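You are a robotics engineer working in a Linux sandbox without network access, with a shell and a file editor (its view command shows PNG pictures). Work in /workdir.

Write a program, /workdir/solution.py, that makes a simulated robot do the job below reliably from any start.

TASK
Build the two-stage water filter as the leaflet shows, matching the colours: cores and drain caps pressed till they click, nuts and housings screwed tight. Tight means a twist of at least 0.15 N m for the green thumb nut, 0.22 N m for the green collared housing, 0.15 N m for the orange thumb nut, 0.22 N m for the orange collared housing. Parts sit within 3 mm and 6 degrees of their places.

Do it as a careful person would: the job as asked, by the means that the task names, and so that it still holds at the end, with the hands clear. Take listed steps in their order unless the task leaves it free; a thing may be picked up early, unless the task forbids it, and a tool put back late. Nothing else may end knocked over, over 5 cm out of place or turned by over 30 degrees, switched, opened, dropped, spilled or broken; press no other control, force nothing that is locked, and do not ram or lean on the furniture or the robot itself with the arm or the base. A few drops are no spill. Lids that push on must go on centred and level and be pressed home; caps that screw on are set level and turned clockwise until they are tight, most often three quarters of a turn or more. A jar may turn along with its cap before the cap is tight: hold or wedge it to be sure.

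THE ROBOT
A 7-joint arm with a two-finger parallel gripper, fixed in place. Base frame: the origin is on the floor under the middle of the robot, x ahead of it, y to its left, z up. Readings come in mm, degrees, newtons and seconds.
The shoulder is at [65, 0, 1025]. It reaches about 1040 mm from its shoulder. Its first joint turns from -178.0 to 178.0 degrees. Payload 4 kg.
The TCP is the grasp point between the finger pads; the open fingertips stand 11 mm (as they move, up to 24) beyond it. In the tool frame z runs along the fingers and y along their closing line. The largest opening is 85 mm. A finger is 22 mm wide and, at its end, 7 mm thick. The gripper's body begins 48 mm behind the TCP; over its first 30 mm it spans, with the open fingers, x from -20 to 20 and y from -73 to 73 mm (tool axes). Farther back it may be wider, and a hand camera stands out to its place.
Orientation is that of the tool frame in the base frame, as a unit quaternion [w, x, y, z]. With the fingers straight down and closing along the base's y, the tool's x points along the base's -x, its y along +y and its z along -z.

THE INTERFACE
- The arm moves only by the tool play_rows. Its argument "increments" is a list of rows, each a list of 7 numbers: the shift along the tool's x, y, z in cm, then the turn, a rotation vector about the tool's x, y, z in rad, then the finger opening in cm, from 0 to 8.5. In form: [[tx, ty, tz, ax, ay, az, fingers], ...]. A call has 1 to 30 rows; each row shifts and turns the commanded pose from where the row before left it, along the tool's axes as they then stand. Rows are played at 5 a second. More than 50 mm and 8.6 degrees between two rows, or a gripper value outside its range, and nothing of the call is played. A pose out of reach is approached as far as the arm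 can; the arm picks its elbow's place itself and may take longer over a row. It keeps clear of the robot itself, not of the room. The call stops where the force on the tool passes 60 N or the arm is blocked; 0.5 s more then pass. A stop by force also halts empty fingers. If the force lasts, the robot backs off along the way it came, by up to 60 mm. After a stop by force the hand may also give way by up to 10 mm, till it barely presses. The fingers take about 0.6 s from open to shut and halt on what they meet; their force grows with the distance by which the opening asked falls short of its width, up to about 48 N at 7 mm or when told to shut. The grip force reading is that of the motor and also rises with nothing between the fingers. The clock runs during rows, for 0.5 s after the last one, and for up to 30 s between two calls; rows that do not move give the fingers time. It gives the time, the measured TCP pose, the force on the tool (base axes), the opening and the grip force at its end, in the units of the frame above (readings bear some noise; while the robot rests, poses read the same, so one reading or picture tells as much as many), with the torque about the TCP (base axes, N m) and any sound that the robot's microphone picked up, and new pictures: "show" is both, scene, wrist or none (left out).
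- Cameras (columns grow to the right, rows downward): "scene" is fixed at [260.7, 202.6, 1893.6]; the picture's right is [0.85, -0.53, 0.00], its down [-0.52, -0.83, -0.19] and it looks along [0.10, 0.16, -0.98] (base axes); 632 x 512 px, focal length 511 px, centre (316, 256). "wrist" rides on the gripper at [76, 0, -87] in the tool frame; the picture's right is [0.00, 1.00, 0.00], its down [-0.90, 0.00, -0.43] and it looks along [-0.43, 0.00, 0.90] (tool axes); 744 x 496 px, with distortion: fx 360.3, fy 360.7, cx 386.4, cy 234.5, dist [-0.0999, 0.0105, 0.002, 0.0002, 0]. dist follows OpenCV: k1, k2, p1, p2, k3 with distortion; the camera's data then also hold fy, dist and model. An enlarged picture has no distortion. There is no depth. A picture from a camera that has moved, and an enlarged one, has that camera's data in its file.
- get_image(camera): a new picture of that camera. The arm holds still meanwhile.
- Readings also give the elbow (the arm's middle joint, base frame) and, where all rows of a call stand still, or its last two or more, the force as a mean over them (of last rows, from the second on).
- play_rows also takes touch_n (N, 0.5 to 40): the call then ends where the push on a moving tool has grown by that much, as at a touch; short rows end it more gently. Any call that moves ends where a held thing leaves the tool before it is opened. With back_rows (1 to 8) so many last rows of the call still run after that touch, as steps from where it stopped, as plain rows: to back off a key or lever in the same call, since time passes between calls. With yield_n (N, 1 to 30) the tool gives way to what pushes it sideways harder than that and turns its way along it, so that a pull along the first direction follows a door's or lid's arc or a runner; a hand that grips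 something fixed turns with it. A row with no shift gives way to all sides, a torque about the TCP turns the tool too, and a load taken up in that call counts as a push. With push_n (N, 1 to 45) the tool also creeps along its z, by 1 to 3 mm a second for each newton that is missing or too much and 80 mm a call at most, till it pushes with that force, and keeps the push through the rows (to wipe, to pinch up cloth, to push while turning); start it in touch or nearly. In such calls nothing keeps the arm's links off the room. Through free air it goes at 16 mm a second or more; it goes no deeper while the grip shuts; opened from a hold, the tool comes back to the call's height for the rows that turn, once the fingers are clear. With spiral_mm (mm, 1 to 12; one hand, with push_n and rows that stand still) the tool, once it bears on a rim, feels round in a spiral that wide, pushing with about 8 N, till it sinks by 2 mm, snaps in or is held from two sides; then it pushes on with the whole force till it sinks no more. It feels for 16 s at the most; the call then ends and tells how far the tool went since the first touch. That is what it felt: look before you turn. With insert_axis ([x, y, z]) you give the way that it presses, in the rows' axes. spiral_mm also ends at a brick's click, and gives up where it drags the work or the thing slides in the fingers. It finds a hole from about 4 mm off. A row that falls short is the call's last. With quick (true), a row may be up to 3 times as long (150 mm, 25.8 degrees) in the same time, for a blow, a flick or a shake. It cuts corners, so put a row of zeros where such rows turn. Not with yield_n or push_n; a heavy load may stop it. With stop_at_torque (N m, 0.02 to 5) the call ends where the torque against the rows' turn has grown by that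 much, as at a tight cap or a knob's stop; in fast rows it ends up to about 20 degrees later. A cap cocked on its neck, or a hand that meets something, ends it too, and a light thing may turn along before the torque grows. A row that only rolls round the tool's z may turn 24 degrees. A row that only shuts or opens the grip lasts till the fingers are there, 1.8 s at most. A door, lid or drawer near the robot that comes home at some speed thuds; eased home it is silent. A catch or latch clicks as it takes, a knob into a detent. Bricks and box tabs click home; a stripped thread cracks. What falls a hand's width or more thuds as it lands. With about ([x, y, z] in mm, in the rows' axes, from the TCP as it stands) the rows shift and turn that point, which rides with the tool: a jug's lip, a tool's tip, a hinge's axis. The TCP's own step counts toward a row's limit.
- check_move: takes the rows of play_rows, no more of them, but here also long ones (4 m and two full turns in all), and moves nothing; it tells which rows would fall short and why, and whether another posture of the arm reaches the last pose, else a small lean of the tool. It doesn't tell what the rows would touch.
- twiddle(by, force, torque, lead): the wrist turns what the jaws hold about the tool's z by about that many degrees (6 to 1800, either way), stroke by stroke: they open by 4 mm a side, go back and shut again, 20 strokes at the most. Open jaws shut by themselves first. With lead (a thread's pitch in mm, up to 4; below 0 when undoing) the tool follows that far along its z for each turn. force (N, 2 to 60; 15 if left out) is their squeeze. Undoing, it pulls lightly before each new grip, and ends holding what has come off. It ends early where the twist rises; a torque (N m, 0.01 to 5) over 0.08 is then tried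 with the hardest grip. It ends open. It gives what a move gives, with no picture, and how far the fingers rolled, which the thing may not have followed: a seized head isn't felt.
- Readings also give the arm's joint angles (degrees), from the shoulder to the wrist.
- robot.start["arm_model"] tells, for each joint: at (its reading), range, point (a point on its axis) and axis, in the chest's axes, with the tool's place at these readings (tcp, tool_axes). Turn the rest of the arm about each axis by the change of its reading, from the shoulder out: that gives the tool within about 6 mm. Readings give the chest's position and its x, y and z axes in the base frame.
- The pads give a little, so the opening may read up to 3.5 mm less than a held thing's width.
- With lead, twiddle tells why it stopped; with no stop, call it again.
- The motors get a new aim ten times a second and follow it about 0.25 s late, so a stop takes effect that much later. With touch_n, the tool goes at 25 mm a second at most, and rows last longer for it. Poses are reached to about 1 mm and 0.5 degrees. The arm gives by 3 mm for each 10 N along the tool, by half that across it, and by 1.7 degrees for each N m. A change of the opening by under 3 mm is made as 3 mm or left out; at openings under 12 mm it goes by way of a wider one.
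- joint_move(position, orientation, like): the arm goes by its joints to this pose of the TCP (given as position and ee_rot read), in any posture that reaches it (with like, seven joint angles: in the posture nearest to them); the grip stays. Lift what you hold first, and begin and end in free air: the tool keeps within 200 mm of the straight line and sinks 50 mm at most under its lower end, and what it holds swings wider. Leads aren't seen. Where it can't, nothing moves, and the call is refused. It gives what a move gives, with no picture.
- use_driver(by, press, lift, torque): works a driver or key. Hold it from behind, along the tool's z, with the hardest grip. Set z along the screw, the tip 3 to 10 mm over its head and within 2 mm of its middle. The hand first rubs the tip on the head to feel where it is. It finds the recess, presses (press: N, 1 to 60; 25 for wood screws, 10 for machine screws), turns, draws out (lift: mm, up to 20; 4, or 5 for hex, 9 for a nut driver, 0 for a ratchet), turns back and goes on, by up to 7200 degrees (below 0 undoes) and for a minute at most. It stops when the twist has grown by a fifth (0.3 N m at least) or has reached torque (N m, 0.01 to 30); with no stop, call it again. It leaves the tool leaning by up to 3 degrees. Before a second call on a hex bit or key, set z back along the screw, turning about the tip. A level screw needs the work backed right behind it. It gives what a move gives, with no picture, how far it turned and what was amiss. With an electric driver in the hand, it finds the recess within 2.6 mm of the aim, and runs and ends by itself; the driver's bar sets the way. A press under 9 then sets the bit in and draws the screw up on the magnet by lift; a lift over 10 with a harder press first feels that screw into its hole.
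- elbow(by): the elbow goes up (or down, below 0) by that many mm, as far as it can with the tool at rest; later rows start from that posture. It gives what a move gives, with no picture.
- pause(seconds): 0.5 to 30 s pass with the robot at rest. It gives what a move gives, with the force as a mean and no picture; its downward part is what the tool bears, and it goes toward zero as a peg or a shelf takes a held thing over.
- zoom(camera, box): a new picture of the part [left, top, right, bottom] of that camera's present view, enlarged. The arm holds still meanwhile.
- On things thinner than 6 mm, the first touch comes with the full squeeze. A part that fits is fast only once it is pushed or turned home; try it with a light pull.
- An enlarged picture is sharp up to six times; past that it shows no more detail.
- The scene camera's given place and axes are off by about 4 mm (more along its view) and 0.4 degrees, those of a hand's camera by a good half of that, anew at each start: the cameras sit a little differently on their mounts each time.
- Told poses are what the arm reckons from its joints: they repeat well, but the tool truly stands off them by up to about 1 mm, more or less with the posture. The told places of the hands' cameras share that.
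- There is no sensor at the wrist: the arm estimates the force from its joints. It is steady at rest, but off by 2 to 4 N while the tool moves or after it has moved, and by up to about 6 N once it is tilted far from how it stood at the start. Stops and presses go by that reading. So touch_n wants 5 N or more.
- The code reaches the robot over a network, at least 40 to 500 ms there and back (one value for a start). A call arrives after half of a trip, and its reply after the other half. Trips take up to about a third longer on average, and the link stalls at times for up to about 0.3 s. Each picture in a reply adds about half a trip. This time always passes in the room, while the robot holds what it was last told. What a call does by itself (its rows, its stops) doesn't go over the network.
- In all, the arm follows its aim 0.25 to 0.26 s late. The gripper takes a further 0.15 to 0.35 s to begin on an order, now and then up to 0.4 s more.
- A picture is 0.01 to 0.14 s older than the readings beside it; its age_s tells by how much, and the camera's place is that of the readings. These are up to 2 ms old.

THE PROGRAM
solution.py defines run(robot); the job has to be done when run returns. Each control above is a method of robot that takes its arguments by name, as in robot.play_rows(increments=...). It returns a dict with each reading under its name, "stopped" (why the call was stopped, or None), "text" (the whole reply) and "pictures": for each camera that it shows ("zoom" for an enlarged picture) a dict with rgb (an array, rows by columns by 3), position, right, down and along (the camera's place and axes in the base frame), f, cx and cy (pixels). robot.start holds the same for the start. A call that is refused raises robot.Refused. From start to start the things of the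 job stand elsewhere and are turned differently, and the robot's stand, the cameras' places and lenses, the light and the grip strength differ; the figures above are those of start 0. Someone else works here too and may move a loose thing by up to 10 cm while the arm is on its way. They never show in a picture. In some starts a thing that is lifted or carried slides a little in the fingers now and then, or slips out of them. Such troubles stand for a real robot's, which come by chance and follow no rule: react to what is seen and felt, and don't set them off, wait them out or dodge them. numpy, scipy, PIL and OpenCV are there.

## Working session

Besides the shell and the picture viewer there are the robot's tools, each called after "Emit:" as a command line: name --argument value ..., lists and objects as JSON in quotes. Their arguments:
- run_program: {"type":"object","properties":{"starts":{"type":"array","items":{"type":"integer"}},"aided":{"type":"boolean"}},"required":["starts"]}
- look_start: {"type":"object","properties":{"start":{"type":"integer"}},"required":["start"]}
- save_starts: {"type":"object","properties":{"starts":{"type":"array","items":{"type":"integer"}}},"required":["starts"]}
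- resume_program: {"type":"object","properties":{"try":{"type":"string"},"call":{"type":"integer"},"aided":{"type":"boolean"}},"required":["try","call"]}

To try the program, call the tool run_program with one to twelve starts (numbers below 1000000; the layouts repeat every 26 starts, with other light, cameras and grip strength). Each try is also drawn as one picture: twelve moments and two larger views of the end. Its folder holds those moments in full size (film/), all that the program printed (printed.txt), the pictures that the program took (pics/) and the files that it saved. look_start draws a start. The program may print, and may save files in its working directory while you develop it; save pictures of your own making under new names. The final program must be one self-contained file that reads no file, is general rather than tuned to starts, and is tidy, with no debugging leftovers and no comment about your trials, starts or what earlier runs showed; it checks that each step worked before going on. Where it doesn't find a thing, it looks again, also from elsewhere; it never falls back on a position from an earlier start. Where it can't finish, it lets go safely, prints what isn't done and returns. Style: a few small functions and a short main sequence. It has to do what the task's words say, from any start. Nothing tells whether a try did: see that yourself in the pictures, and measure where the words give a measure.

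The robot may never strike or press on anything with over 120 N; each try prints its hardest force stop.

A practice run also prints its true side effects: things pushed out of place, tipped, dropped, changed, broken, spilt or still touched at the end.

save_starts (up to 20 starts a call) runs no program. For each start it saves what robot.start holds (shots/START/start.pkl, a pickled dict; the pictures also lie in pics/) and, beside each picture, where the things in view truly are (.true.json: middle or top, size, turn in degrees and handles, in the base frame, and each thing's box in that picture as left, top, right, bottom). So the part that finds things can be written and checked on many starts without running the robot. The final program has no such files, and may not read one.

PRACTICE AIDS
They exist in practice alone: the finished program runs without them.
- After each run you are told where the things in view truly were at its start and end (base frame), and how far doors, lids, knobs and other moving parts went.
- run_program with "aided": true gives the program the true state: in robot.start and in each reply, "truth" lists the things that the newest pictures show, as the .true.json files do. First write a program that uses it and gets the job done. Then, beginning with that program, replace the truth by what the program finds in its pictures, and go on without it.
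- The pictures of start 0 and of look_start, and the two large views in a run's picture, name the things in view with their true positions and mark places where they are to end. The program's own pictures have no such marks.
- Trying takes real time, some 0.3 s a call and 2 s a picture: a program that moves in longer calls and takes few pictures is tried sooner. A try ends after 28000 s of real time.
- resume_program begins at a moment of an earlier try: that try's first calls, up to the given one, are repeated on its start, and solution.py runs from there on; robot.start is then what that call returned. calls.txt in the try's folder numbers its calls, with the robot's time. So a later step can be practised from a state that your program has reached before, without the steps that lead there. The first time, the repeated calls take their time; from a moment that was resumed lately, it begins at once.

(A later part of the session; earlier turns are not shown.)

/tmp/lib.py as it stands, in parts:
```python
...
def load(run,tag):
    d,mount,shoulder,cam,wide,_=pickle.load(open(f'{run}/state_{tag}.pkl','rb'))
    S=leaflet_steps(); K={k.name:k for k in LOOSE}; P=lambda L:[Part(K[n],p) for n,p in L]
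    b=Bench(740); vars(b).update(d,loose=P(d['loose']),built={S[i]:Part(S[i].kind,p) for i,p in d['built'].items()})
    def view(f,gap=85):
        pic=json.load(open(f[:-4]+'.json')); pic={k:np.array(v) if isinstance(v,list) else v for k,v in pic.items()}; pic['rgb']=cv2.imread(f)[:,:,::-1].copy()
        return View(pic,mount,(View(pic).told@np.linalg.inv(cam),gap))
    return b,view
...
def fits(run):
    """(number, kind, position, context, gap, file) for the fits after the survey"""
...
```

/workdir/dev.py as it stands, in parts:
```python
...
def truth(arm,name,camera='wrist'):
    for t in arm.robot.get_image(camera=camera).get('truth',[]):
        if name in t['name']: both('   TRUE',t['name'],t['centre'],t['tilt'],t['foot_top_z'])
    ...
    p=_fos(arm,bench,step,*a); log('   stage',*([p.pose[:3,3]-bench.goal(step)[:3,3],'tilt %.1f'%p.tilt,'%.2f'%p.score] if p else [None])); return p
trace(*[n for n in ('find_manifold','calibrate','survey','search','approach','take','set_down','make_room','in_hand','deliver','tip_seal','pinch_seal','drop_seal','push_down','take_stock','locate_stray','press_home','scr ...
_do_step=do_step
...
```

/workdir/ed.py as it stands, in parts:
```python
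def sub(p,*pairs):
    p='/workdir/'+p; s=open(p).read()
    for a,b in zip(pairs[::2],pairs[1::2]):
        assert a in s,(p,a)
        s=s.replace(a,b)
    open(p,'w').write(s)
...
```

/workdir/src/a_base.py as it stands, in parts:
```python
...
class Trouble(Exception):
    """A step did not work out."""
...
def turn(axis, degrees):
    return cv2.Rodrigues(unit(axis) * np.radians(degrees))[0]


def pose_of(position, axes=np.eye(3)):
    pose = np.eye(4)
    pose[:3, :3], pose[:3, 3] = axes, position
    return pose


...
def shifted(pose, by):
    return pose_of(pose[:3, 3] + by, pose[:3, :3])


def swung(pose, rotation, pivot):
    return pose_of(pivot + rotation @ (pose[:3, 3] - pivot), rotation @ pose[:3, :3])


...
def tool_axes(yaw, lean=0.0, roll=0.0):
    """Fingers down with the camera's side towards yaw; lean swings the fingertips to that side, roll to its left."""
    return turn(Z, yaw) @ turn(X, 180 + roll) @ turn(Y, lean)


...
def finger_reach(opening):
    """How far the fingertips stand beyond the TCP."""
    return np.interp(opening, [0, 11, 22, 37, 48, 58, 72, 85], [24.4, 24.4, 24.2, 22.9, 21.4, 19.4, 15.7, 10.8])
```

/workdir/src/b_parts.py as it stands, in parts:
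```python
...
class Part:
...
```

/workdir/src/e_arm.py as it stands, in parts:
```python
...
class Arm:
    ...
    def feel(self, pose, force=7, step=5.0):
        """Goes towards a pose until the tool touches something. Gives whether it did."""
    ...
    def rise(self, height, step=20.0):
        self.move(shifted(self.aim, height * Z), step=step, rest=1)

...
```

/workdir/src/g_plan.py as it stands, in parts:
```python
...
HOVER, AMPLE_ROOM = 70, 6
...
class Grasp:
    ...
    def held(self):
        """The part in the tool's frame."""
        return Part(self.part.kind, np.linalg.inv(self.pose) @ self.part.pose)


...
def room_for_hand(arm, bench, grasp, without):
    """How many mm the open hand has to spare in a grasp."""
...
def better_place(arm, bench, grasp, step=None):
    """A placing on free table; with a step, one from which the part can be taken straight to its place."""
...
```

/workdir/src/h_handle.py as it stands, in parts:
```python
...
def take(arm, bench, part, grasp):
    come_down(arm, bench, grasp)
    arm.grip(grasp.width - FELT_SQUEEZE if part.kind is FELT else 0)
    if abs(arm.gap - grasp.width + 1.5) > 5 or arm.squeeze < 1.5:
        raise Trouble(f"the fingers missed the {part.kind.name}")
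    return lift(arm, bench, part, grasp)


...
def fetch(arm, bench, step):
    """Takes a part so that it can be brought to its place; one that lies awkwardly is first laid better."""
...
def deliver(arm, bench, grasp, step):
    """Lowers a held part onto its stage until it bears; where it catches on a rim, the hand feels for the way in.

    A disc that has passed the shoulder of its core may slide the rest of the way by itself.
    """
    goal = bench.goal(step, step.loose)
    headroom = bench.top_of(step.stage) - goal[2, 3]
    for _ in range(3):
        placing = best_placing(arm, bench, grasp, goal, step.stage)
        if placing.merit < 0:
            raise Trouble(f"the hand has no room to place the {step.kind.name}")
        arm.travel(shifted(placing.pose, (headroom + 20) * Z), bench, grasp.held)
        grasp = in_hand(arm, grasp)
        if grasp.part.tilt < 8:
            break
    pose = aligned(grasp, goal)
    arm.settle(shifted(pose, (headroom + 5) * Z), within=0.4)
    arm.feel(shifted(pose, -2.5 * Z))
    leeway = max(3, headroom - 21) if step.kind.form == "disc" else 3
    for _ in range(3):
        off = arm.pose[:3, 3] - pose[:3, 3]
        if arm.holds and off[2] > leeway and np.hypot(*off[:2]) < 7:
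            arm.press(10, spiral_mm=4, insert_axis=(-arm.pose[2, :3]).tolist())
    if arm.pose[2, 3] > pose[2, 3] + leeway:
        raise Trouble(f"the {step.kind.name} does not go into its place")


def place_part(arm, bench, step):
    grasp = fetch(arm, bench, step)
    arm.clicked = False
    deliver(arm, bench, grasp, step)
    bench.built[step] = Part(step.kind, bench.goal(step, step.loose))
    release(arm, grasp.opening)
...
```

View /tmp/m.png

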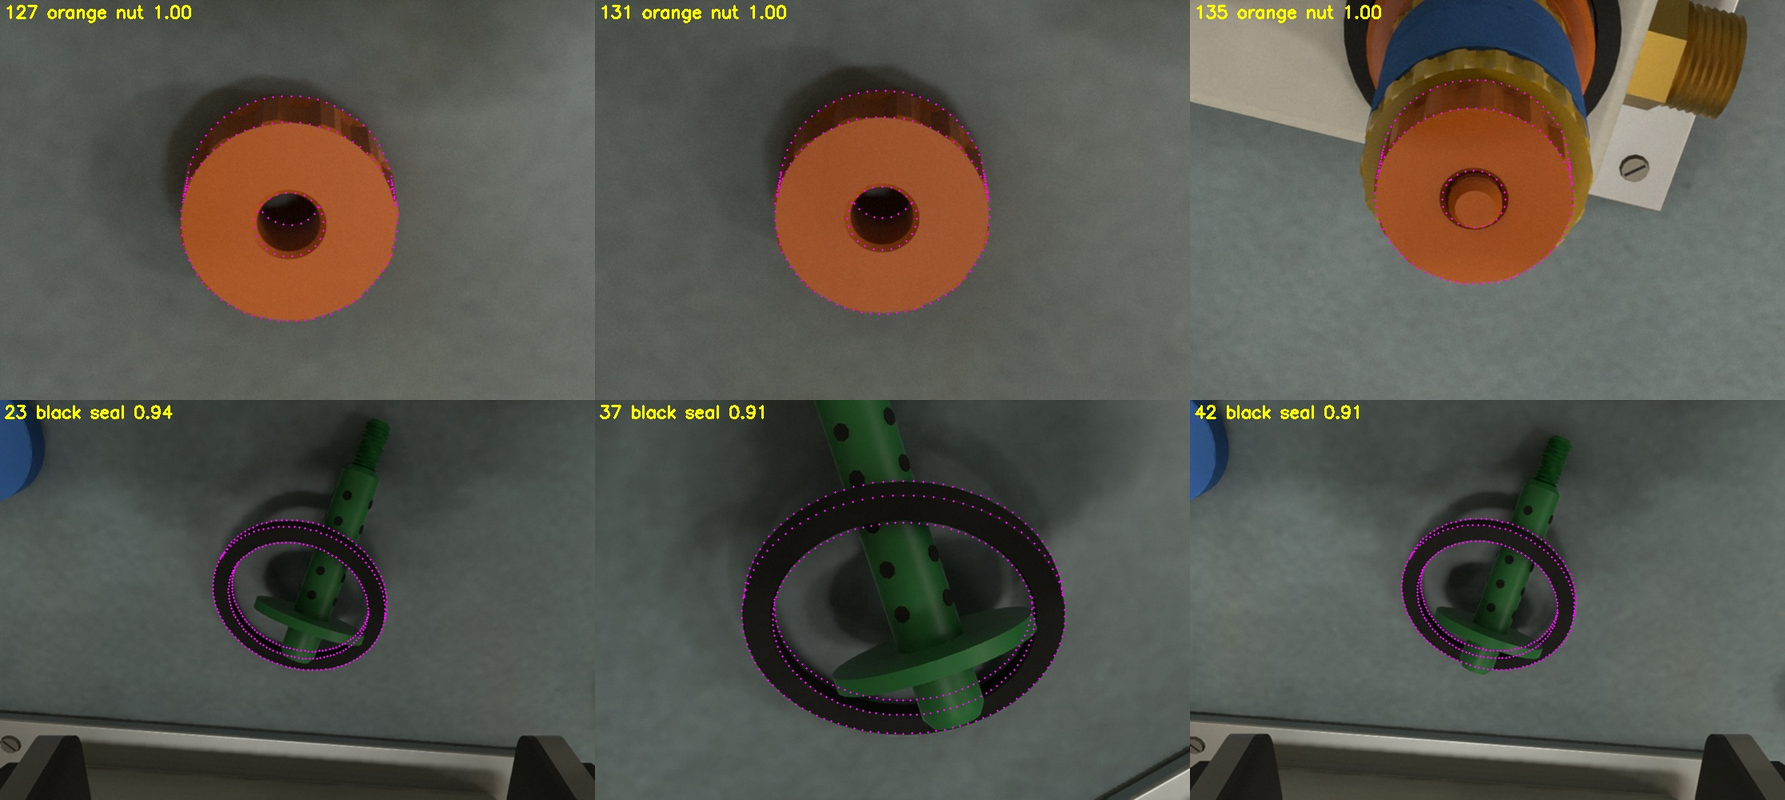

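```bash
cd /workdir && python3 - <<'E'
from ed import *
sub('src/h_handle.py','''    """Lowers a held part onto its stage until it bears; where it catches on a rim, the hand feels for the way in.

    A disc that has passed the shoulder of its core may slide the rest of the way by itself.
    """
''','''    """Lowers a held part onto its stage; where it catches on a rim, the hand feels for the way in. Gives whether it fits.

    A nut has to bear on its thread. A disc that has passed the shoulder of its core slides on by itself.
    """
''','''    arm.feel(shifted(pose, -2.5 * Z))
    leeway''','''    bears = arm.feel(shifted(pose, -2.5 * Z))
    leeway''','''    if arm.pose[2, 3] > pose[2, 3] + leeway:
        raise Trouble(f"the {step.kind.name} does not go into its place")


def place_part(arm, bench, step):
    grasp = fetch(arm, bench, step)
    arm.clicked = False
    deliver(arm, bench, grasp, step)
''','''    return arm.pose[2, 3] < pose[2, 3] + leeway and (bears or step.kind.form != "nut")


def quarter_turn(part, yaw, before, after):
    """A grasp and a placing that tip a part over on the spot; its middle is so high over the table before and after."""
    width, axes = 2 * part.kind.radius, tool_axes(yaw, 45)
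    tips = part.middle - (before - 9) * Z + (after - 9) * turn(Z, yaw)[:, 0]
    grasp = Grasp(part, pose_of(tips - finger_reach(width) * axes[:, 2], axes), width, width + 14, merit=0)
    pose = shifted(swung(grasp.pose, turn(axes[:, 1], -90), part.middle), (after - before) * Z)
    return grasp, replace(grasp, part=Part(part.kind, pose @ grasp.held.pose), pose=pose)


def turn_over(arm, bench, held):
    """Lays a held nut or cap on free table and turns it over there, by way of its rim."""
    kind = held.part.kind
    arm.rise(HOVER)
    set_down(arm, bench, better_place(arm, bench, held))
    upright, _ = approach(arm, bench, kind, near=bench.loose[-1].middle)
    heights = (kind.length / 2, kind.radius)
    yaw = max(range(0, 360, 10), key=lambda yaw: min(room_for_hand(arm, bench, grasp, upright)
                                                     for grasp in quarter_turn(upright, yaw, *heights)))
    part = upright
    for before, after in (heights, heights[::-1]):
        grasp, placing = quarter_turn(part, yaw, before, after)
        take(arm, bench, part, grasp)
        set_down(arm, bench, placing)
        part = placing.part
    part.pose = upright.pose


def place_part(arm, bench, step):
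    """A nut or a cap fits only one way up, so one that does not fit is turned over for the next attempt."""
    grasp = fetch(arm, bench, step)
    arm.clicked = False
    if not deliver(arm, bench, grasp, step):
        if arm.holds and step.kind.form in ("nut", "cap"):
            turn_over(arm, bench, grasp)
        raise Trouble(f"the {step.kind.name} does not go into its place")
''')
sub('dev.py',"'free_hand',","'free_hand','turn_over',")
E
cat > exp.py <<'E'
_to=turn_over
def turn_over(arm,bench,g):
    _to(arm,bench,g); truth(arm,g.part.kind.colour+' thumb' if g.part.kind.form=='nut' else 'cap')
_sd=set_down
def set_down(arm,bench,p):
    _sd(arm,bench,p); truth(arm,'orange thumb')
_ap=approach
def approach(arm,bench,kind,*a,**k):
    r=_ap(arm,bench,kind,*a,**k); truth(arm,'orange thumb'); return r
COUNT=1
E
python3 build.py exp.py runs/052_start116/state_15.pkl
```

```text
resume at call 399
```

Emit:
resume_program --try "052_start116" --call 413 --aided true

```text
start 116: the program ran to its end; ended at 1409 s after 89 calls; force stops 0; side effects: none; picture: runs/053_start116/film.png
truly, at the start (base frame, mm): housing seal middle [687.0, 259.0, 760.0], turned -69.0 degrees; white felt pad middle [408.0, 663.0, 745.0], turned 66.0 degrees; black carbon disc middle [184.0, 636.0, 745.0], turned -84.0 degrees; white felt pad middle [456.0, 574.0, 745.0], turned -26.0 degrees; black carbon disc middle [115.0, 601.0, 745.0], turned -25.0 degrees; white felt pad middle [309.0, 308.0, 745.0], turned -90.0 degrees; housing seal middle [720.0, 173.0, 760.0], turned -69.0 degrees; yellow strainer disc middle [508.0, 512.0, 744.0], turned -22.0 degrees; blue softener ring middle [291.0, 470.0, 746.0], turned 126.0 degrees; blue softener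 ring middle [223.0, 522.0, 746.0], turned -96.0 degrees; blue softener ring middle [192.0, 409.0, 746.0], turned -78.0 degrees; yellow strainer disc middle [377.0, 483.0, 744.0], turned 26.0 degrees; green core tube middle [577.0, 453.0, 752.0], turned 168.0 degrees; green thumb nut middle [393.0, 265.0, 745.0], turned 99.0 degrees; green collared housing middle [747.0, -28.0, 768.0], turned -173.0 degrees; red drain cap middle [568.0, 105.0, 747.0], turned -85.0 degrees
truly, at the end (base frame, mm): housing seal middle [522.0, 305.0, 786.0], turned 36.0 degrees; white felt pad middle [447.0, 380.0, 848.0], turned 65.0 degrees; black carbon disc middle [447.0, 380.0, 818.0], turned -84.0 degrees; white felt pad middle [448.0, 380.0, 828.0], turned -30.0 degrees; black carbon disc middle [447.0, 380.0, 838.0], turned -29.0 degrees; white felt pad middle [446.0, 381.0, 808.0], turned -92.0 degrees; housing seal middle [447.0, 381.0, 786.0], turned -65.0 degrees; yellow strainer disc middle [521.0, 305.0, 807.0], turned -23.0 degrees; blue softener ring middle [522.0, 305.0, 817.0], turned 121.0 degrees; blue softener ring middle [522.0, 305.0, 839.0], turned -104.0 degrees; blue softener ring middle [522.0, 305.0, 828.0], turned -78.0 degrees; yellow strainer disc middle [522.0, 305.0, 849.0], turned 25.0 degrees; green core tube middle [447.0, 380.0, 827.0], turned 136.0 degrees; green thumb nut middle [447.0, 380.0, 858.0], turned 11.0 degrees; green collared housing middle [747.0, -28.0, 768.0], turned -173.0 degrees; red drain cap middle [568.0, 105.0, 747.0], turned -85.0 degrees
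Trouble with the orange nut of the orange stage: the orange nut does not go into its place.
```

```bash
cd /workdir && W=150 ./L 053_start116 "## step 15" | head -120; python3 - <<'E'
import json,glob
f=sorted(glob.glob('/workdir/shots/*/pics/*true.json'))[0]; d=json.load(open(f)); print(len(d) if isinstance(d,list) else d.keys()); 
for t in (d if isinstance(d,list) else d.get('things',[])):
    if 'nut' in t['name'] or 'cap' in t['name']: print(t)
E
```

```text
## step 15 the orange nut of the orange stage
 > approach orange nut
 400 p10 t 1041.3 [308.5, 598.3, 839.1] gap 85.2 0.1 
 fit 1 orange nut [306.1 597.1 740. ] tilt 0.0 moved [ 0.1 -0.1 -0.1] 0.0deg share 1.00
 < approach merit 5.7 ylr [110. 0. -0.] held [ 0. -0. 25.1] cpu 1.6
 > take
 404 p3 t 1045.8 [306.2, 597.2, 809.8] gap 41.2 0.1 
 405 p10 {'touch_n': 8} t 1048.5 [306.0, 597.2, 764.7] gap 41.2 0.1 
 406 p2 t 1050.1 [305.9, 597.1, 764.7] gap 30.0 51.2 
 407 p6 {'touch_n': 20} t 1052.0 [306.3, 597.6, 790.1] gap 30.0 50.7 
 < take merit 5.7 ylr [109.8 -0.1 -0.1] held [-0. 0.1 24.7] cpu 0.0
 > deliver
 408 p18 t 1056.5 [521.8, 303.3, 910.4] gap 30.0 50.7 
 > in_hand
 fit 2 orange nut [522.2 303.3 885.7] tilt 0.3 moved [ 0.2 -0. -0. ] 0.3deg share 0.99
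 fit 3 orange nut [522.2 303.3 885.7] tilt 0.3 moved [0.2 0. 0. ] 0.3deg share 0.99
 fit 4 orange nut [522.1 303.4 885.9] tilt 0.2 moved [0.1 0.1 0.2] 0.3deg share 0.99
 < in_hand merit 5.7 ylr [109.8 -0.2 -0.1] held [-0.1 0.3 24.7] cpu 0.2
 410 p2 t 1058.2 [521.5, 303.9, 895.9] gap 30.0 50.7 
 411 p2 t 1059.3 [521.9, 305.1, 895.2] gap 30.0 50.9 
 412 p2 t 1060.4 [522.8, 304.1, 895.5] gap 30.0 51.1 
 413 p2 t 1061.7 [522.9, 304.5, 894.9] gap 30.0 51.0 
 414 p3 {'touch_n': 7} t 1063.0 [522.5, 304.3, 882.0] gap 30.0 50.6 
 > turn_over
 415 p5 t 1064.8 [522.3, 303.8, 953.0] gap 30.0 50.9 
 > set_down
 416 p18 t 1069.3 [221.6, 473.9, 793.4] gap 30.0 51.0 
 417 p11 {'touch_n': 6} t 1072.8 [222.2, 473.9, 764.9] gap 30.0 51.1 row 11: TOUCH 
 418 p2 t 1074.1 [222.2, 474.0, 764.9] gap 40.5 0.2 
 419 p4 t 1075.6 [222.1, 473.7, 834.7] gap 40.5 0.1 
 > approach orange nut
 421 p6 t 1078.9 [221.4, 474.2, 839.5] gap 85.2 0.0 
 fit 5 orange nut [221.8 473.5 740. ] tilt 0.0 moved [ 0. 0. -0.1] 0.0deg share 1.00
 < approach merit 5.5 ylr [160. 0. -0.] held [-0. 0. 25.2] cpu 1.3
 > take
 425 p30 t 1090.1 [210.8, 473.8, 811.1] gap 43.5 0.1 
 426 p3 t 1091.4 [210.7, 474.3, 810.8] gap 43.5 0.0 
 427 p2 t 1092.6 [210.7, 474.3, 810.8] gap 43.5 0.1 
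 428 p10 {'touch_n': 8} t 1095.3 [210.8, 474.0, 765.5] gap 43.5 0.1 
 429 p2 t 1097.0 [210.9, 474.0, 765.5] gap 29.2 51.2 
 430 p6 {'touch_n': 20} t 1099.0 [210.4, 474.0, 790.0] gap 29.2 51.1 
 < take merit 0.0 ylr [ 0.4 45.2 0.1] held [-10.4 0.6 25.7] cpu 0.0
 > set_down
 431 p27 t 1105.2 [241.4, 474.2, 794.1] gap 29.2 51.2 
 432 p11 {'touch_n': 6} t 1108.2 [241.6, 473.5, 764.8] gap 29.2 50.7 
 433 p2 t 1109.7 [241.7, 474.2, 763.5] gap 44.0 0.2 
 434 p4 t 1111.2 [241.5, 474.6, 833.3] gap 43.5 0.0 
 > take
 436 p27 t 1117.9 [201.6, 473.4, 809.9] gap 43.5 0.0 
 437 p2 t 1119.0 [201.6, 473.5, 810.1] gap 43.5 0.1 
 438 p10 {'touch_n': 8} t 1121.8 [201.7, 473.2, 765.2] gap 43.5 0.0 
 439 p2 t 1123.7 [201.4, 473.4, 765.4] gap 30.0 51.4 
 440 p6 {'touch_n': 20} t 1125.6 [201.2, 473.0, 789.5] gap 30.0 50.5 
 < take merit 0.0 ylr [ 0.4 45. 0.2] held [ 3.1 0. 18. ] cpu 0.1
 > set_down
 441 p27 t 1131.9 [232.9, 473.3, 794.2] gap 30.0 50.4 
 442 p11 {'touch_n': 6} t 1135.0 [232.5, 473.7, 766.7] gap 30.0 50.4 row 11: TOUCH 
 443 p2 t 1136.6 [232.4, 473.7, 766.7] gap 43.5 0.1 
 444 p4 t 1138.2 [232.8, 473.7, 837.1] gap 43.5 0.0 
 > free_hand
 447 p2 t 1140.0 [232.8, 473.6, 836.7] gap 43.5 0.0 
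 448 p2 t 1141.6 [232.8, 473.6, 836.7] gap 53.5 0.0 
 449 p4 t 1143.3 [232.2, 473.3, 906.6] gap 53.5 0.2 
 450 p6 t 1145.2 [232.8, 473.4, 1030.4] gap 53.5 0.1 
 451 join 0 t 1149.7 [232.7, 473.4, 1030.5] gap 53.5 0.2 
 > take_stock
 452 p17 t 1154.5 [523.4, 305.2, 916.4] gap 85.2 0.1 
 loc 6 orange nut [524.4 308.9 857.5] tilt 9.5 of 1 share 0.48
 loc 7 orange nut [525.9 304.8 852.1] tilt 14.4 of 3 share 0.64
 loc 8 orange nut [526.5 306.6 855.6] tilt 15.4 of 9 share 0.70
 stage None
 > approach orange nut
 454 p17 t 1160.0 [221.4, 474.2, 838.6] gap 85.2 0.0 
 fit 9 orange nut [222. 472.1 740.1] tilt 0.0 moved [ 0.1 -0.1 -0. ] 0.0deg share 1.00
 < approach merit 6.0 ylr [70. 0. -0.] held [ 0. -0. 25.1] cpu 1.4
 > take
 458 p3 t 1164.1 [221.4, 472.0, 810.2] gap 40.8 0.0 
 459 p10 {'touch_n': 8} t 1166.9 [221.1, 472.2, 764.5] gap 40.8 0.1 
 460 p2 t 1168.6 [221.2, 472.2, 764.8] gap 30.0 50.3 
 461 p6 {'touch_n': 20} t 1170.6 [221.6, 471.7, 790.3] gap 30.0 50.7 
 < take merit 6.0 ylr [70.3 -0.1 0.4] held [ 0.2 1. 24.7] cpu 0.0
 > deliver
 462 p19 t 1175.2 [522.4, 305.5, 909.0] gap 30.0 51.1 
 > in_hand
 fit 10 orange nut [523.3 305.5 884.3] tilt 0.4 moved [ 0. 0.1 -0. ] 0.4deg share 0.98
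 fit 11 orange nut [523.2 305.3 884. ] tilt 0.2 moved [-0. -0.1 -0.4] 0.2deg share 0.98
 fit 12 orange nut [523.2 305.3 883.9] tilt 0.2 moved [-0. -0.1 -0.4] 0.2deg share 0.98
 < in_hand merit 6.0 ylr [70.3 -0.1 0.4] held [ 0.4 1. 24.7] cpu 0.2
 464 p2 t 1176.8 [522.6, 305.6, 893.6] gap 30.0 50.7 
 465 p2 t 1178.0 [521.8, 305.3, 895.3] gap 30.0 50.9 
 466 p2 t 1179.1 [521.8, 305.4, 895.2] gap 30.0 51.1 
 467 p2 t 1180.2 [522.6, 304.0, 895.6] gap 30.0 51.0 
 468 p3 {'touch_n': 7} t 1181.8 [521.3, 304.1, 885.3] gap 30.0 50.9 row 3: TOUCH 
 469 p2 t 1183.3 [521.3, 304.1, 885.3] gap 40.8 0.1 
 470 p4 t 1184.9 [521.6, 304.2, 955.4] gap 40.8 0.1 
 471 p6 t 1187.5 [523.0, 304.7, 928.2] gap 85.2 0.0 
 loc 13 orange nut [522.2 304.1 860.5] tilt 1.2 of 1 share 1.00
 stage [-0.6 -0.3 8.3] tilt 1.2 1.00
 473 p10 t 1191.3 [523.0, 304.3, 924.8] gap 42.0 0.0 
 474 p3 t 1192.7 [523.2, 304.5, 899.8] gap 42.0 0.0 
 475 p5 {'touch_n': 7} t 1194.4 [523.2, 304.3, 879.2] gap 42.0 0.1 
 476 twid 0 {'by': 720, 'torque': 0.45, 'lead': 1.25} t 1244.1 [521.6, 306.1, 877.5] gap 44.5 0.0 
 | fingers rolled: 720.0 | strokes: 5
 477 p2 t 1245.3 [523.0, 304.6, 880.0] gap 44.5 0.1 
 478 twid 0 {'by': 720, 'torque': 0.45, 'lead': 1.25} t 1305.7 [522.0, 305.2, 878.0] gap 44.8 0.2 
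 | fingers rolled: 720.0 | strokes: 5
 479 p2 t 1306.9 [522.4, 304.2, 880.4] gap 44.8 0.1 
 480 twid 0 {'by': 720, 'torque': 0.45, 'lead': 1.25} t 1366.8 [521.5, 305.3, 878.9] gap 44.5 0.0 
 | fingers rolled: 720.0 | strokes: 5
 481 p2 t 1367.9 [522.0, 304.4, 880.1] gap 44.5 0.1 
 482 twid 0 {'by': 720, 'torque': 0.45, 'lead': 1.25} t 1383.2 [521.4, 304.9, 880.6] gap 44.5 0.0 the twist at the wrist rose to the torque asked for 
 | fingers rolled: 37.0 | strokes: 2 | stopped: the twist at the wrist rose to the torque asked for
 483 p2 t 1384.3 [523.0, 305.0, 879.4] gap 44.5 0.0 
 484 twid 0 {'by': 720, 'torque': 0.45, 'lead': 1.25} t 1396.3 [522.0, 304.4, 880.2] gap 43.5 0.0 the twist at the wrist rose to the torque asked for 
 | fingers rolled: 1.0 | strokes: 2 | stopped: the twist at the wrist rose to the torque asked for
 485 p7 t 1398.6 [521.6, 304.7, 1030.2] gap 43.5 0.1 
 486 join 0 t 1406.1 [521.6, 304.5, 1029.7] gap 43.5 0.0 
 487 p8 t 1408.8 [522.7, 304.8, 917.4] gap 84.8 0.1 
 loc 14 orange nut [522.5 303.9 853. ] tilt 0.7 of 1 share 1.00
 stage [-0.4 -0.6 0.8] tilt 0.7 1.00
dict_keys(['time_s', 'things'])
{'name': 'green thumb nut', 'centre': [471.0, 536.0, 745.0], 'size': [30.0, 29.0, 11.0], 'yaw': -48.0, 'tilt': 0, 'foot_top_z': [740.0, 751.0], 'box': [312, 181, 325, 195]}
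{'name': 'red drain cap', 'centre': [768.0, 353.0, 747.0], 'size': [22.0, 22.0, 14.0], 'yaw': -109.0, 'tilt': 0, 'foot_top_z': [740.0, 754.0], 'box': [462, 182, 473, 193]}
```

```bash
cd /workdir && wc -l src/*.py && cat src/i_seal.py
```

```text
   97 src/a_base.py
  115 src/b_parts.py
  199 src/c_vision.py
  150 src/c_wfind.py
   98 src/d_reach.py
  154 src/d_sbench.py
  157 src/e_arm.py
  126 src/f_survey.py
  120 src/g_plan.py
  236 src/h_handle.py
  104 src/i_seal.py
  137 src/j_fasten.py
   53 src/z_main.py
 1746 total
# ---------------------------------------------------------------- seals

PINCH_RADIUS, PINCH_OPENING, PINCHED = 25, 20, 4.5
STEEP = 15


def tip_seal(arm, bench, grasp, aside):
    """Lays one side of a seal on top of its peg, where its wall can be pinched. Gives the seal as it then lies."""
    come_down(arm, bench, grasp)
    arm.grip(grasp.width - 6)
    low, middle = grasp.pose[:3, 1], grasp.part.middle
    off_peg = next(((middle - peg) @ low for peg in bench.pegs if np.linalg.norm(middle - peg) < 8), 0)
    hinge = grasp.part.pose[:3, 3] + PINCH_RADIUS * low
    way = [shifted(swung(arm.aim, turn(np.cross(Z, low), angle), hinge), shift * low)
           for angle, shift in ((3.5, 0), (7, 1.5 - off_peg / 2), (7, aside - off_peg))]
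    if arm.play(*way):
        arm.play(way[-1])
    release(arm, grasp.opening)
    guesses = [swung(shifted(grasp.part.pose, (2 + tilt / 4) * low), turn(np.cross(Z, low), tilt), middle + 4 * low)
               for tilt in range(0, 33, 8)]
    view = arm.look_at(hull_points(SEAL, guesses[2], 9))
    return locate(view, SEAL, guesses + aslant(SEAL, middle + 7 * low, 22))


def pinches(seal):
    """Grasps of a seal's wall: on its high side if it lies aslant. The hand rolls to suit a steep seal."""
    normal = seal.pose[:3, 2] * np.sign(seal.pose[2, 2])
    sides = [unit(-normal * [1, 1, 0])] if seal.tilt > 4 else circle(18)
    rolls = [min(seal.tilt, most) for most in (45, 30, 15, 0)] if seal.tilt > STEEP else [0]
    for side, yaw, roll, lean in itertools.product(sides, (90, -90), rolls, (0, 12, -12, 24, -24)):
        wall = seal.middle - 2 * normal + PINCH_RADIUS * unit(np.cross(normal, np.cross(side, Z)))
        plane = turn(np.cross(Z, normal), roll)
        axes = plane @ tool_axes(heading(side) + yaw, lean)
        tips = wall + 11 * np.sin(np.radians(abs(lean))) * plane[:, 2]
        yield Grasp(Part(SEAL, pose_of(wall - PINCH_RADIUS * plane @ side, plane)),
                    pose_of(tips - finger_reach(PINCH_OPENING) * axes[:, 2], axes),
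                    SEAL.radius - SEAL.bore, PINCH_OPENING, rolls[0] - roll + 3 * abs(lean))


def pinch_seal(arm, bench, seal):
    """Takes a seal by its wall, so that it stays round."""
    def backed_off(grasp, by):
        return shifted(grasp.pose, by * grasp.part.pose[:3, 2])

    def room_for(grasp):
        return room_for_hand(arm, bench, replace(grasp, pose=backed_off(grasp, 9)), seal)

    grasp = best_of(arm, pinches(seal), room_for)
    if grasp.part is None:
        raise Trouble("the seal is out of reach")
    arm.travel(backed_off(grasp, 30), bench, opening=PINCH_OPENING)
    arm.settle(backed_off(grasp, 12))
    arm.feel(backed_off(grasp, -3), force=6, step=2)
    arm.grip(PINCHED)
    if arm.squeeze < 1.5 or arm.gap > 11:
        raise Trouble("the fingers missed the seal's wall")
    return lift(arm, bench, seal, grasp)


def drop_seal(arm, bench, grasp, step):
    """Hooks the seal's far side over the boss and lets go of its near side, so that it falls round the boss.

    Gives False, still holding the seal, if it hangs too steeply in the fingers or clings to them.
    """
    top = bench.bosses[step.stage]
    placing = best_placing(arm, bench, grasp, pose_of(top), step.stage)
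    arm.travel(shifted(placing.pose, 60 * Z), bench, grasp.held)
    level = arm.pose @ grasp.held.pose
    far = unit((level - arm.pose)[:3, 3] * [1, 1, 0])
    guesses = [swung(level, turn(np.cross(Z, far), tilt), level[:3, 3] - PINCH_RADIUS * far + 3 * Z)
               for tilt in range(-7, 29, 7)]
    seal = locate(arm.look_at(hull_points(SEAL, guesses[3], 10)), SEAL, guesses, 1.5)
    if not arm.holds:
        raise Trouble("the seal slipped from the fingers")
    if seal.score < 0.7 or seal.tilt > 25:
        return False
    pose = aligned(replace(grasp, part=seal, pose=arm.pose), pose_of(top + 0.7 * far, turn(np.cross(Z, far), 6)))
    arm.settle(shifted(pose, 6 * Z), within=0.4)
    arm.feel(shifted(pose, -5 * Z), force=6, step=2)
    arm.move(shifted(arm.aim, Z - 0.7 * far), rest=1)
    arm.grip(16)
    arm.play(*(swung(arm.aim, turn(Z, angle), arm.aim[:3, 3]) for angle in (6, -6, 0)))
    arm.withdraw(HOVER)
    arm.grip(PINCHED)
    return not arm.holds


def place_seal(arm, bench, step):
    """A seal that lies flat on its peg is first tipped; one that hangs badly is laid on the table and pinched anew."""
    near = None
    for tries in range(6):
        seal, grasp = approach(arm, bench, SEAL, near=near)
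        near = seal.middle
        if seal.tilt < 4 and abs(seal.pose[2, 3] - bench.table - bench.PEG_HEIGHT) < 4:
            seal.pose = tip_seal(arm, bench, grasp, 4.5 + tries).pose
            if seal.tilt < 4:
                continue
        grasp = pinch_seal(arm, bench, seal)
        if drop_seal(arm, bench, grasp, step):
            bench.built[step], arm.load = Part(SEAL, bench.goal(step, step.loose)), None
            return
        set_down(arm, bench, better_place(arm, bench, grasp))
        near = bench.loose[-1].middle
    raise Trouble("the seal cannot be held as its place needs")
```

```bash
cd /workdir && cat src/h_handle.py
```

```text
# ---------------------------------------------------------------- taking and placing

FELT_SQUEEZE = 5.5


def viewpoint(arm, bench, grasp):
    """A pose near a grasp from which the hand camera looks steeply down on its part."""
    yaw, lean, roll = yaw_lean_roll(grasp.pose)
    for distance, view_lean in itertools.product((90, 130, 190), (np.clip(lean, 0, 40), lean / 2, lean)):
        axes = tool_axes(yaw, view_lean, roll)
        for away in (-axes[:, 2], Z):
            pose = pose_of(grasp.part.middle + (distance + grasp.part.kind.length / 3) * away, axes)
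            if room_for_hand(arm, bench, replace(grasp, pose=pose, opening=85), None) > 8:
                return pose
    return shifted(grasp.pose, 2 * HOVER * Z)


def sight(arm, bench, part):
    """Looks at a part from close by and brings its pose up to date. Gives None if it is no longer there."""
    bench.observe(Chart(arm.look(), np.array([*part.middle[:2], bench.table + 5])))
    near = [other for other in bench.known(part.kind) if np.linalg.norm(other.middle - part.middle) < 30]
    if not near:
        return None
    part = near[0]
    axis = part.pose[:3, 2]
    seen = arm.measure(part, [2 * X, 2 * Y, 0.4 * Z], [3 * Z, np.cross(axis, Z)] if part.tilt > 45 else [])
    foot = np.array([[*seen.middle[:2], hull_points(seen.kind, seen.pose)[:, 2].min() + 3.5]])
    if seen.score < 0.7 or distances(foot, bench.fixed_blocks())[0] < 0:
        seen = locate_stray(arm, bench, part, carried(arm.pose, arm.camera_in_tool[:3, 3])) or seen
    if seen.score < 0.6:
        bench.loose.remove(part)
        return None
    part.pose = seen.pose
    return part


def plan_grasp(arm, bench, part, step):
    """A grasp that serves at the step's place too; failing that, and with less merit, one that only lifts the part."""
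    grasp = best_grasp(arm, bench, part, step)
    if step and grasp.merit < 1.5:
        grasp = best_grasp(arm, bench, part)
        grasp.merit = min(grasp.merit, grasp.merit / 4)
    return grasp


def approach(arm, bench, kind, step=None, near=None):
    """Hovers over a part of a kind: one near a place or on a stage, else the easiest. Gives it and its grasp."""
    for _ in range(6):
        if len(bench.known(kind)) < bench.needs(kind):
            search(arm, bench, kind)
        wanted = bench.bosses.values() if near is None else [near]
        alike = [part for part in bench.known(kind)
                 if any(np.linalg.norm((part.middle - place)[:2]) < 50 for place in wanted)] or bench.known(kind)
        options = [(part, plan_grasp(arm, bench, part, step)) for part in alike]
        part, grasp = max(options, key=lambda option: option[1].merit)
        if grasp.part is None:
            raise Trouble(f"the {kind.name} is out of reach")
        arm.travel(viewpoint(arm, bench, grasp), bench, opening=85)
        part = sight(arm, bench, part)
        if part:
            return part, plan_grasp(arm, bench, part, step)
    raise Trouble(f"the {kind.name} is not where it was seen")


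def come_down(arm, bench, grasp):
    """Brings the open fingers round a part."""
    if grasp.merit < -1:
        raise Trouble("the fingers have no room")
    above = shifted(grasp.pose, 45 * Z)
    if angle_apart(arm.aim, above) > 15 or np.linalg.norm((arm.aim - above)[:2, 3]) > 12:
        arm.travel(above, bench, opening=grasp.opening)
    arm.settle(above, within=1.0, opening=grasp.opening)
    if arm.feel(grasp.pose, force=8) and arm.pose[2, 3] > grasp.pose[2, 3] + 2:
        raise Trouble(f"the fingers met something at the {grasp.part.kind.name}")


def lift(arm, bench, part, grasp):
    """Lifts what the fingers have shut on. Gives the grasp as it has turned out."""
    load = replace(grasp, pose=arm.pose, width=arm.gap)
    if arm.feel(shifted(arm.aim, 25 * Z), force=20):
        raise Trouble(f"the {part.kind.name} does not come free")
    bench.loose.remove(part)
    arm.load = load
    if not arm.holds:
        raise Trouble(f"the {part.kind.name} slipped from the fingers")
    return load


def take(arm, bench, part, grasp):
    come_down(arm, bench, grasp)
    arm.grip(grasp.width - FELT_SQUEEZE if part.kind is FELT else 0)
    if abs(arm.gap - grasp.width + 1.5) > 5 or arm.squeeze < 1.5:
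        raise Trouble(f"the fingers missed the {part.kind.name}")
    return lift(arm, bench, part, grasp)


def release(arm, opening):
    arm.load = None
    arm.grip(opening)
    arm.withdraw(HOVER)


def set_down(arm, bench, placing):
    arm.travel(shifted(placing.pose, 2 * placing.part.kind.radius * Z), bench, placing.held)
    arm.feel(shifted(placing.pose, -2 * Z), force=6, step=3)
    bench.loose.append(placing.part)
    release(arm, placing.opening)


def make_room(arm, bench, part):
    """Lays aside the neighbour that most hinders the fingers at a part, if there is one."""
    def merit_without(other):
        rest = copy.copy(bench)
        rest.loose = [one for one in bench.loose if one is not other]
        return best_grasp(arm, rest, part).merit

    neighbours = [other for other in bench.loose if other is not part and other.kind is not SEAL
                  and np.linalg.norm(other.middle - part.middle) < 110 and best_grasp(arm, bench, other).merit > 0]
    other = max(neighbours, key=merit_without, default=None)
    if other is None or merit_without(other) < merit_without(None) + 1:
        return False
    grasp = take(arm, bench, *approach(arm, bench, other.kind, near=other.middle))
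    set_down(arm, bench, better_place(arm, bench, grasp))
    return True


def fetch(arm, bench, step):
    """Takes a part so that it can be brought to its place; one that lies awkwardly is first laid better."""
    for _ in range(5):
        part, grasp = approach(arm, bench, step.kind, step)
        if grasp.merit < 0.15 and make_room(arm, bench, part):
            continue
        grasp = take(arm, bench, part, grasp)
        if best_placing(arm, bench, grasp, bench.goal(step), step.stage).merit > 0.5:
            return grasp
        set_down(arm, bench, better_place(arm, bench, grasp, step))
    raise Trouble(f"the {step.kind.name} cannot be held as its place needs")


def in_hand(arm, grasp):
    """The grasp as it is now. The part is taken to have slid only as far as the picture clearly shows."""
    x, y, z = arm.pose[:3, :3].T
    kind, pose = grasp.part.kind, arm.pose @ grasp.held.pose
    if kind is FELT:
        pose[:3, :3] -= (1 - arm.gap / (2 * kind.radius)) * np.outer(y, y) @ pose[:3, :3]
    view = arm.look_at(hull_points(kind, pose, 12))
    fits = [fit(view, kind, pose, [across * x, 0.5 * y, along * z], [swing * y, 0.7 * np.cross(y, pose[:3, 2])])
            for across, along, swing in ((1.5, 0.15, 1), (2, 1.5, 3), (6, 4.5, 9))]
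    pose, share = next(one for one in fits if one[1] > max(share for _, share in fits) - 0.1)
    if share < 0.7 or not arm.holds:
        raise Trouble(f"the {kind.name} cannot be made out in the fingers")
    pose[:3, :3] = Rotation.from_matrix(pose[:3, :3]).as_matrix()
    return replace(grasp, part=Part(kind, pose), pose=arm.pose)


def aligned(grasp, goal):
    """The tool pose that brings a held part to a goal with the least turning."""
    axis, origin = grasp.part.pose[:3, 2], grasp.part.pose[:3, 3]
    turned = swung(grasp.pose, turn(np.cross(axis, goal[:3, 2]), angle_between(axis, goal[:3, 2])), origin)
    return shifted(turned, goal[:3, 3] - origin)


def deliver(arm, bench, grasp, step):
    """Lowers a held part onto its stage; where it catches on a rim, the hand feels for the way in. Gives whether it fits.

    A nut has to bear on its thread. A disc that has passed the shoulder of its core slides on by itself.
    """
    goal = bench.goal(step, step.loose)
    headroom = bench.top_of(step.stage) - goal[2, 3]
    for _ in range(3):
        placing = best_placing(arm, bench, grasp, goal, step.stage)
        if placing.merit < 0:
            raise Trouble(f"the hand has no room to place the {step.kind.name}")
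        arm.travel(shifted(placing.pose, (headroom + 20) * Z), bench, grasp.held)
        grasp = in_hand(arm, grasp)
        if grasp.part.tilt < 8:
            break
    pose = aligned(grasp, goal)
    arm.settle(shifted(pose, (headroom + 5) * Z), within=0.4)
    bears = arm.feel(shifted(pose, -2.5 * Z))
    leeway = max(3, headroom - 21) if step.kind.form == "disc" else 3
    for _ in range(3):
        off = arm.pose[:3, 3] - pose[:3, 3]
        if arm.holds and off[2] > leeway and np.hypot(*off[:2]) < 7:
            arm.press(10, spiral_mm=4, insert_axis=(-arm.pose[2, :3]).tolist())
    return arm.pose[2, 3] < pose[2, 3] + leeway and (bears or step.kind.form != "nut")


def quarter_turn(part, yaw, before, after):
    """A grasp and a placing that tip a part over on the spot; its middle is so high over the table before and after."""
    width, axes = 2 * part.kind.radius, tool_axes(yaw, 45)
    tips = part.middle - (before - 9) * Z + (after - 9) * turn(Z, yaw)[:, 0]
    grasp = Grasp(part, pose_of(tips - finger_reach(width) * axes[:, 2], axes), width, width + 14, merit=0)
    pose = shifted(swung(grasp.pose, turn(axes[:, 1], -90), part.middle), (after - before) * Z)
    return grasp, replace(grasp, part=Part(part.kind, pose @ grasp.held.pose), pose=pose)


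def turn_over(arm, bench, held):
    """Lays a held nut or cap on free table and turns it over there, by way of its rim."""
    kind = held.part.kind
    arm.rise(HOVER)
    set_down(arm, bench, better_place(arm, bench, held))
    upright, _ = approach(arm, bench, kind, near=bench.loose[-1].middle)
    heights = (kind.length / 2, kind.radius)
    yaw = max(range(0, 360, 10), key=lambda yaw: min(room_for_hand(arm, bench, grasp, upright)
                                                     for grasp in quarter_turn(upright, yaw, *heights)))
    part = upright
    for before, after in (heights, heights[::-1]):
        grasp, placing = quarter_turn(part, yaw, before, after)
        take(arm, bench, part, grasp)
        set_down(arm, bench, placing)
        part = placing.part
    part.pose = upright.pose


def place_part(arm, bench, step):
    """A nut or a cap fits only one way up, so one that does not fit is turned over for the next attempt."""
    grasp = fetch(arm, bench, step)
    arm.clicked = False
    if not deliver(arm, bench, grasp, step):
        if arm.holds and step.kind.form in ("nut", "cap"):
            turn_over(arm, bench, grasp)
        raise Trouble(f"the {step.kind.name} does not go into its place")
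    bench.built[step] = Part(step.kind, bench.goal(step, step.loose))
    release(arm, grasp.opening)


def free_hand(arm, bench):
    """Puts back what the fingers still hold, or else opens them, and rises."""
    arm.grip(arm.opening)
    if arm.holds:
        with contextlib.suppress(Trouble):
            arm.rise(HOVER)
            set_down(arm, bench, arm.load)
    release(arm, max(arm.opening, arm.gap + 10))
    arm.unwind(bench.table)
```

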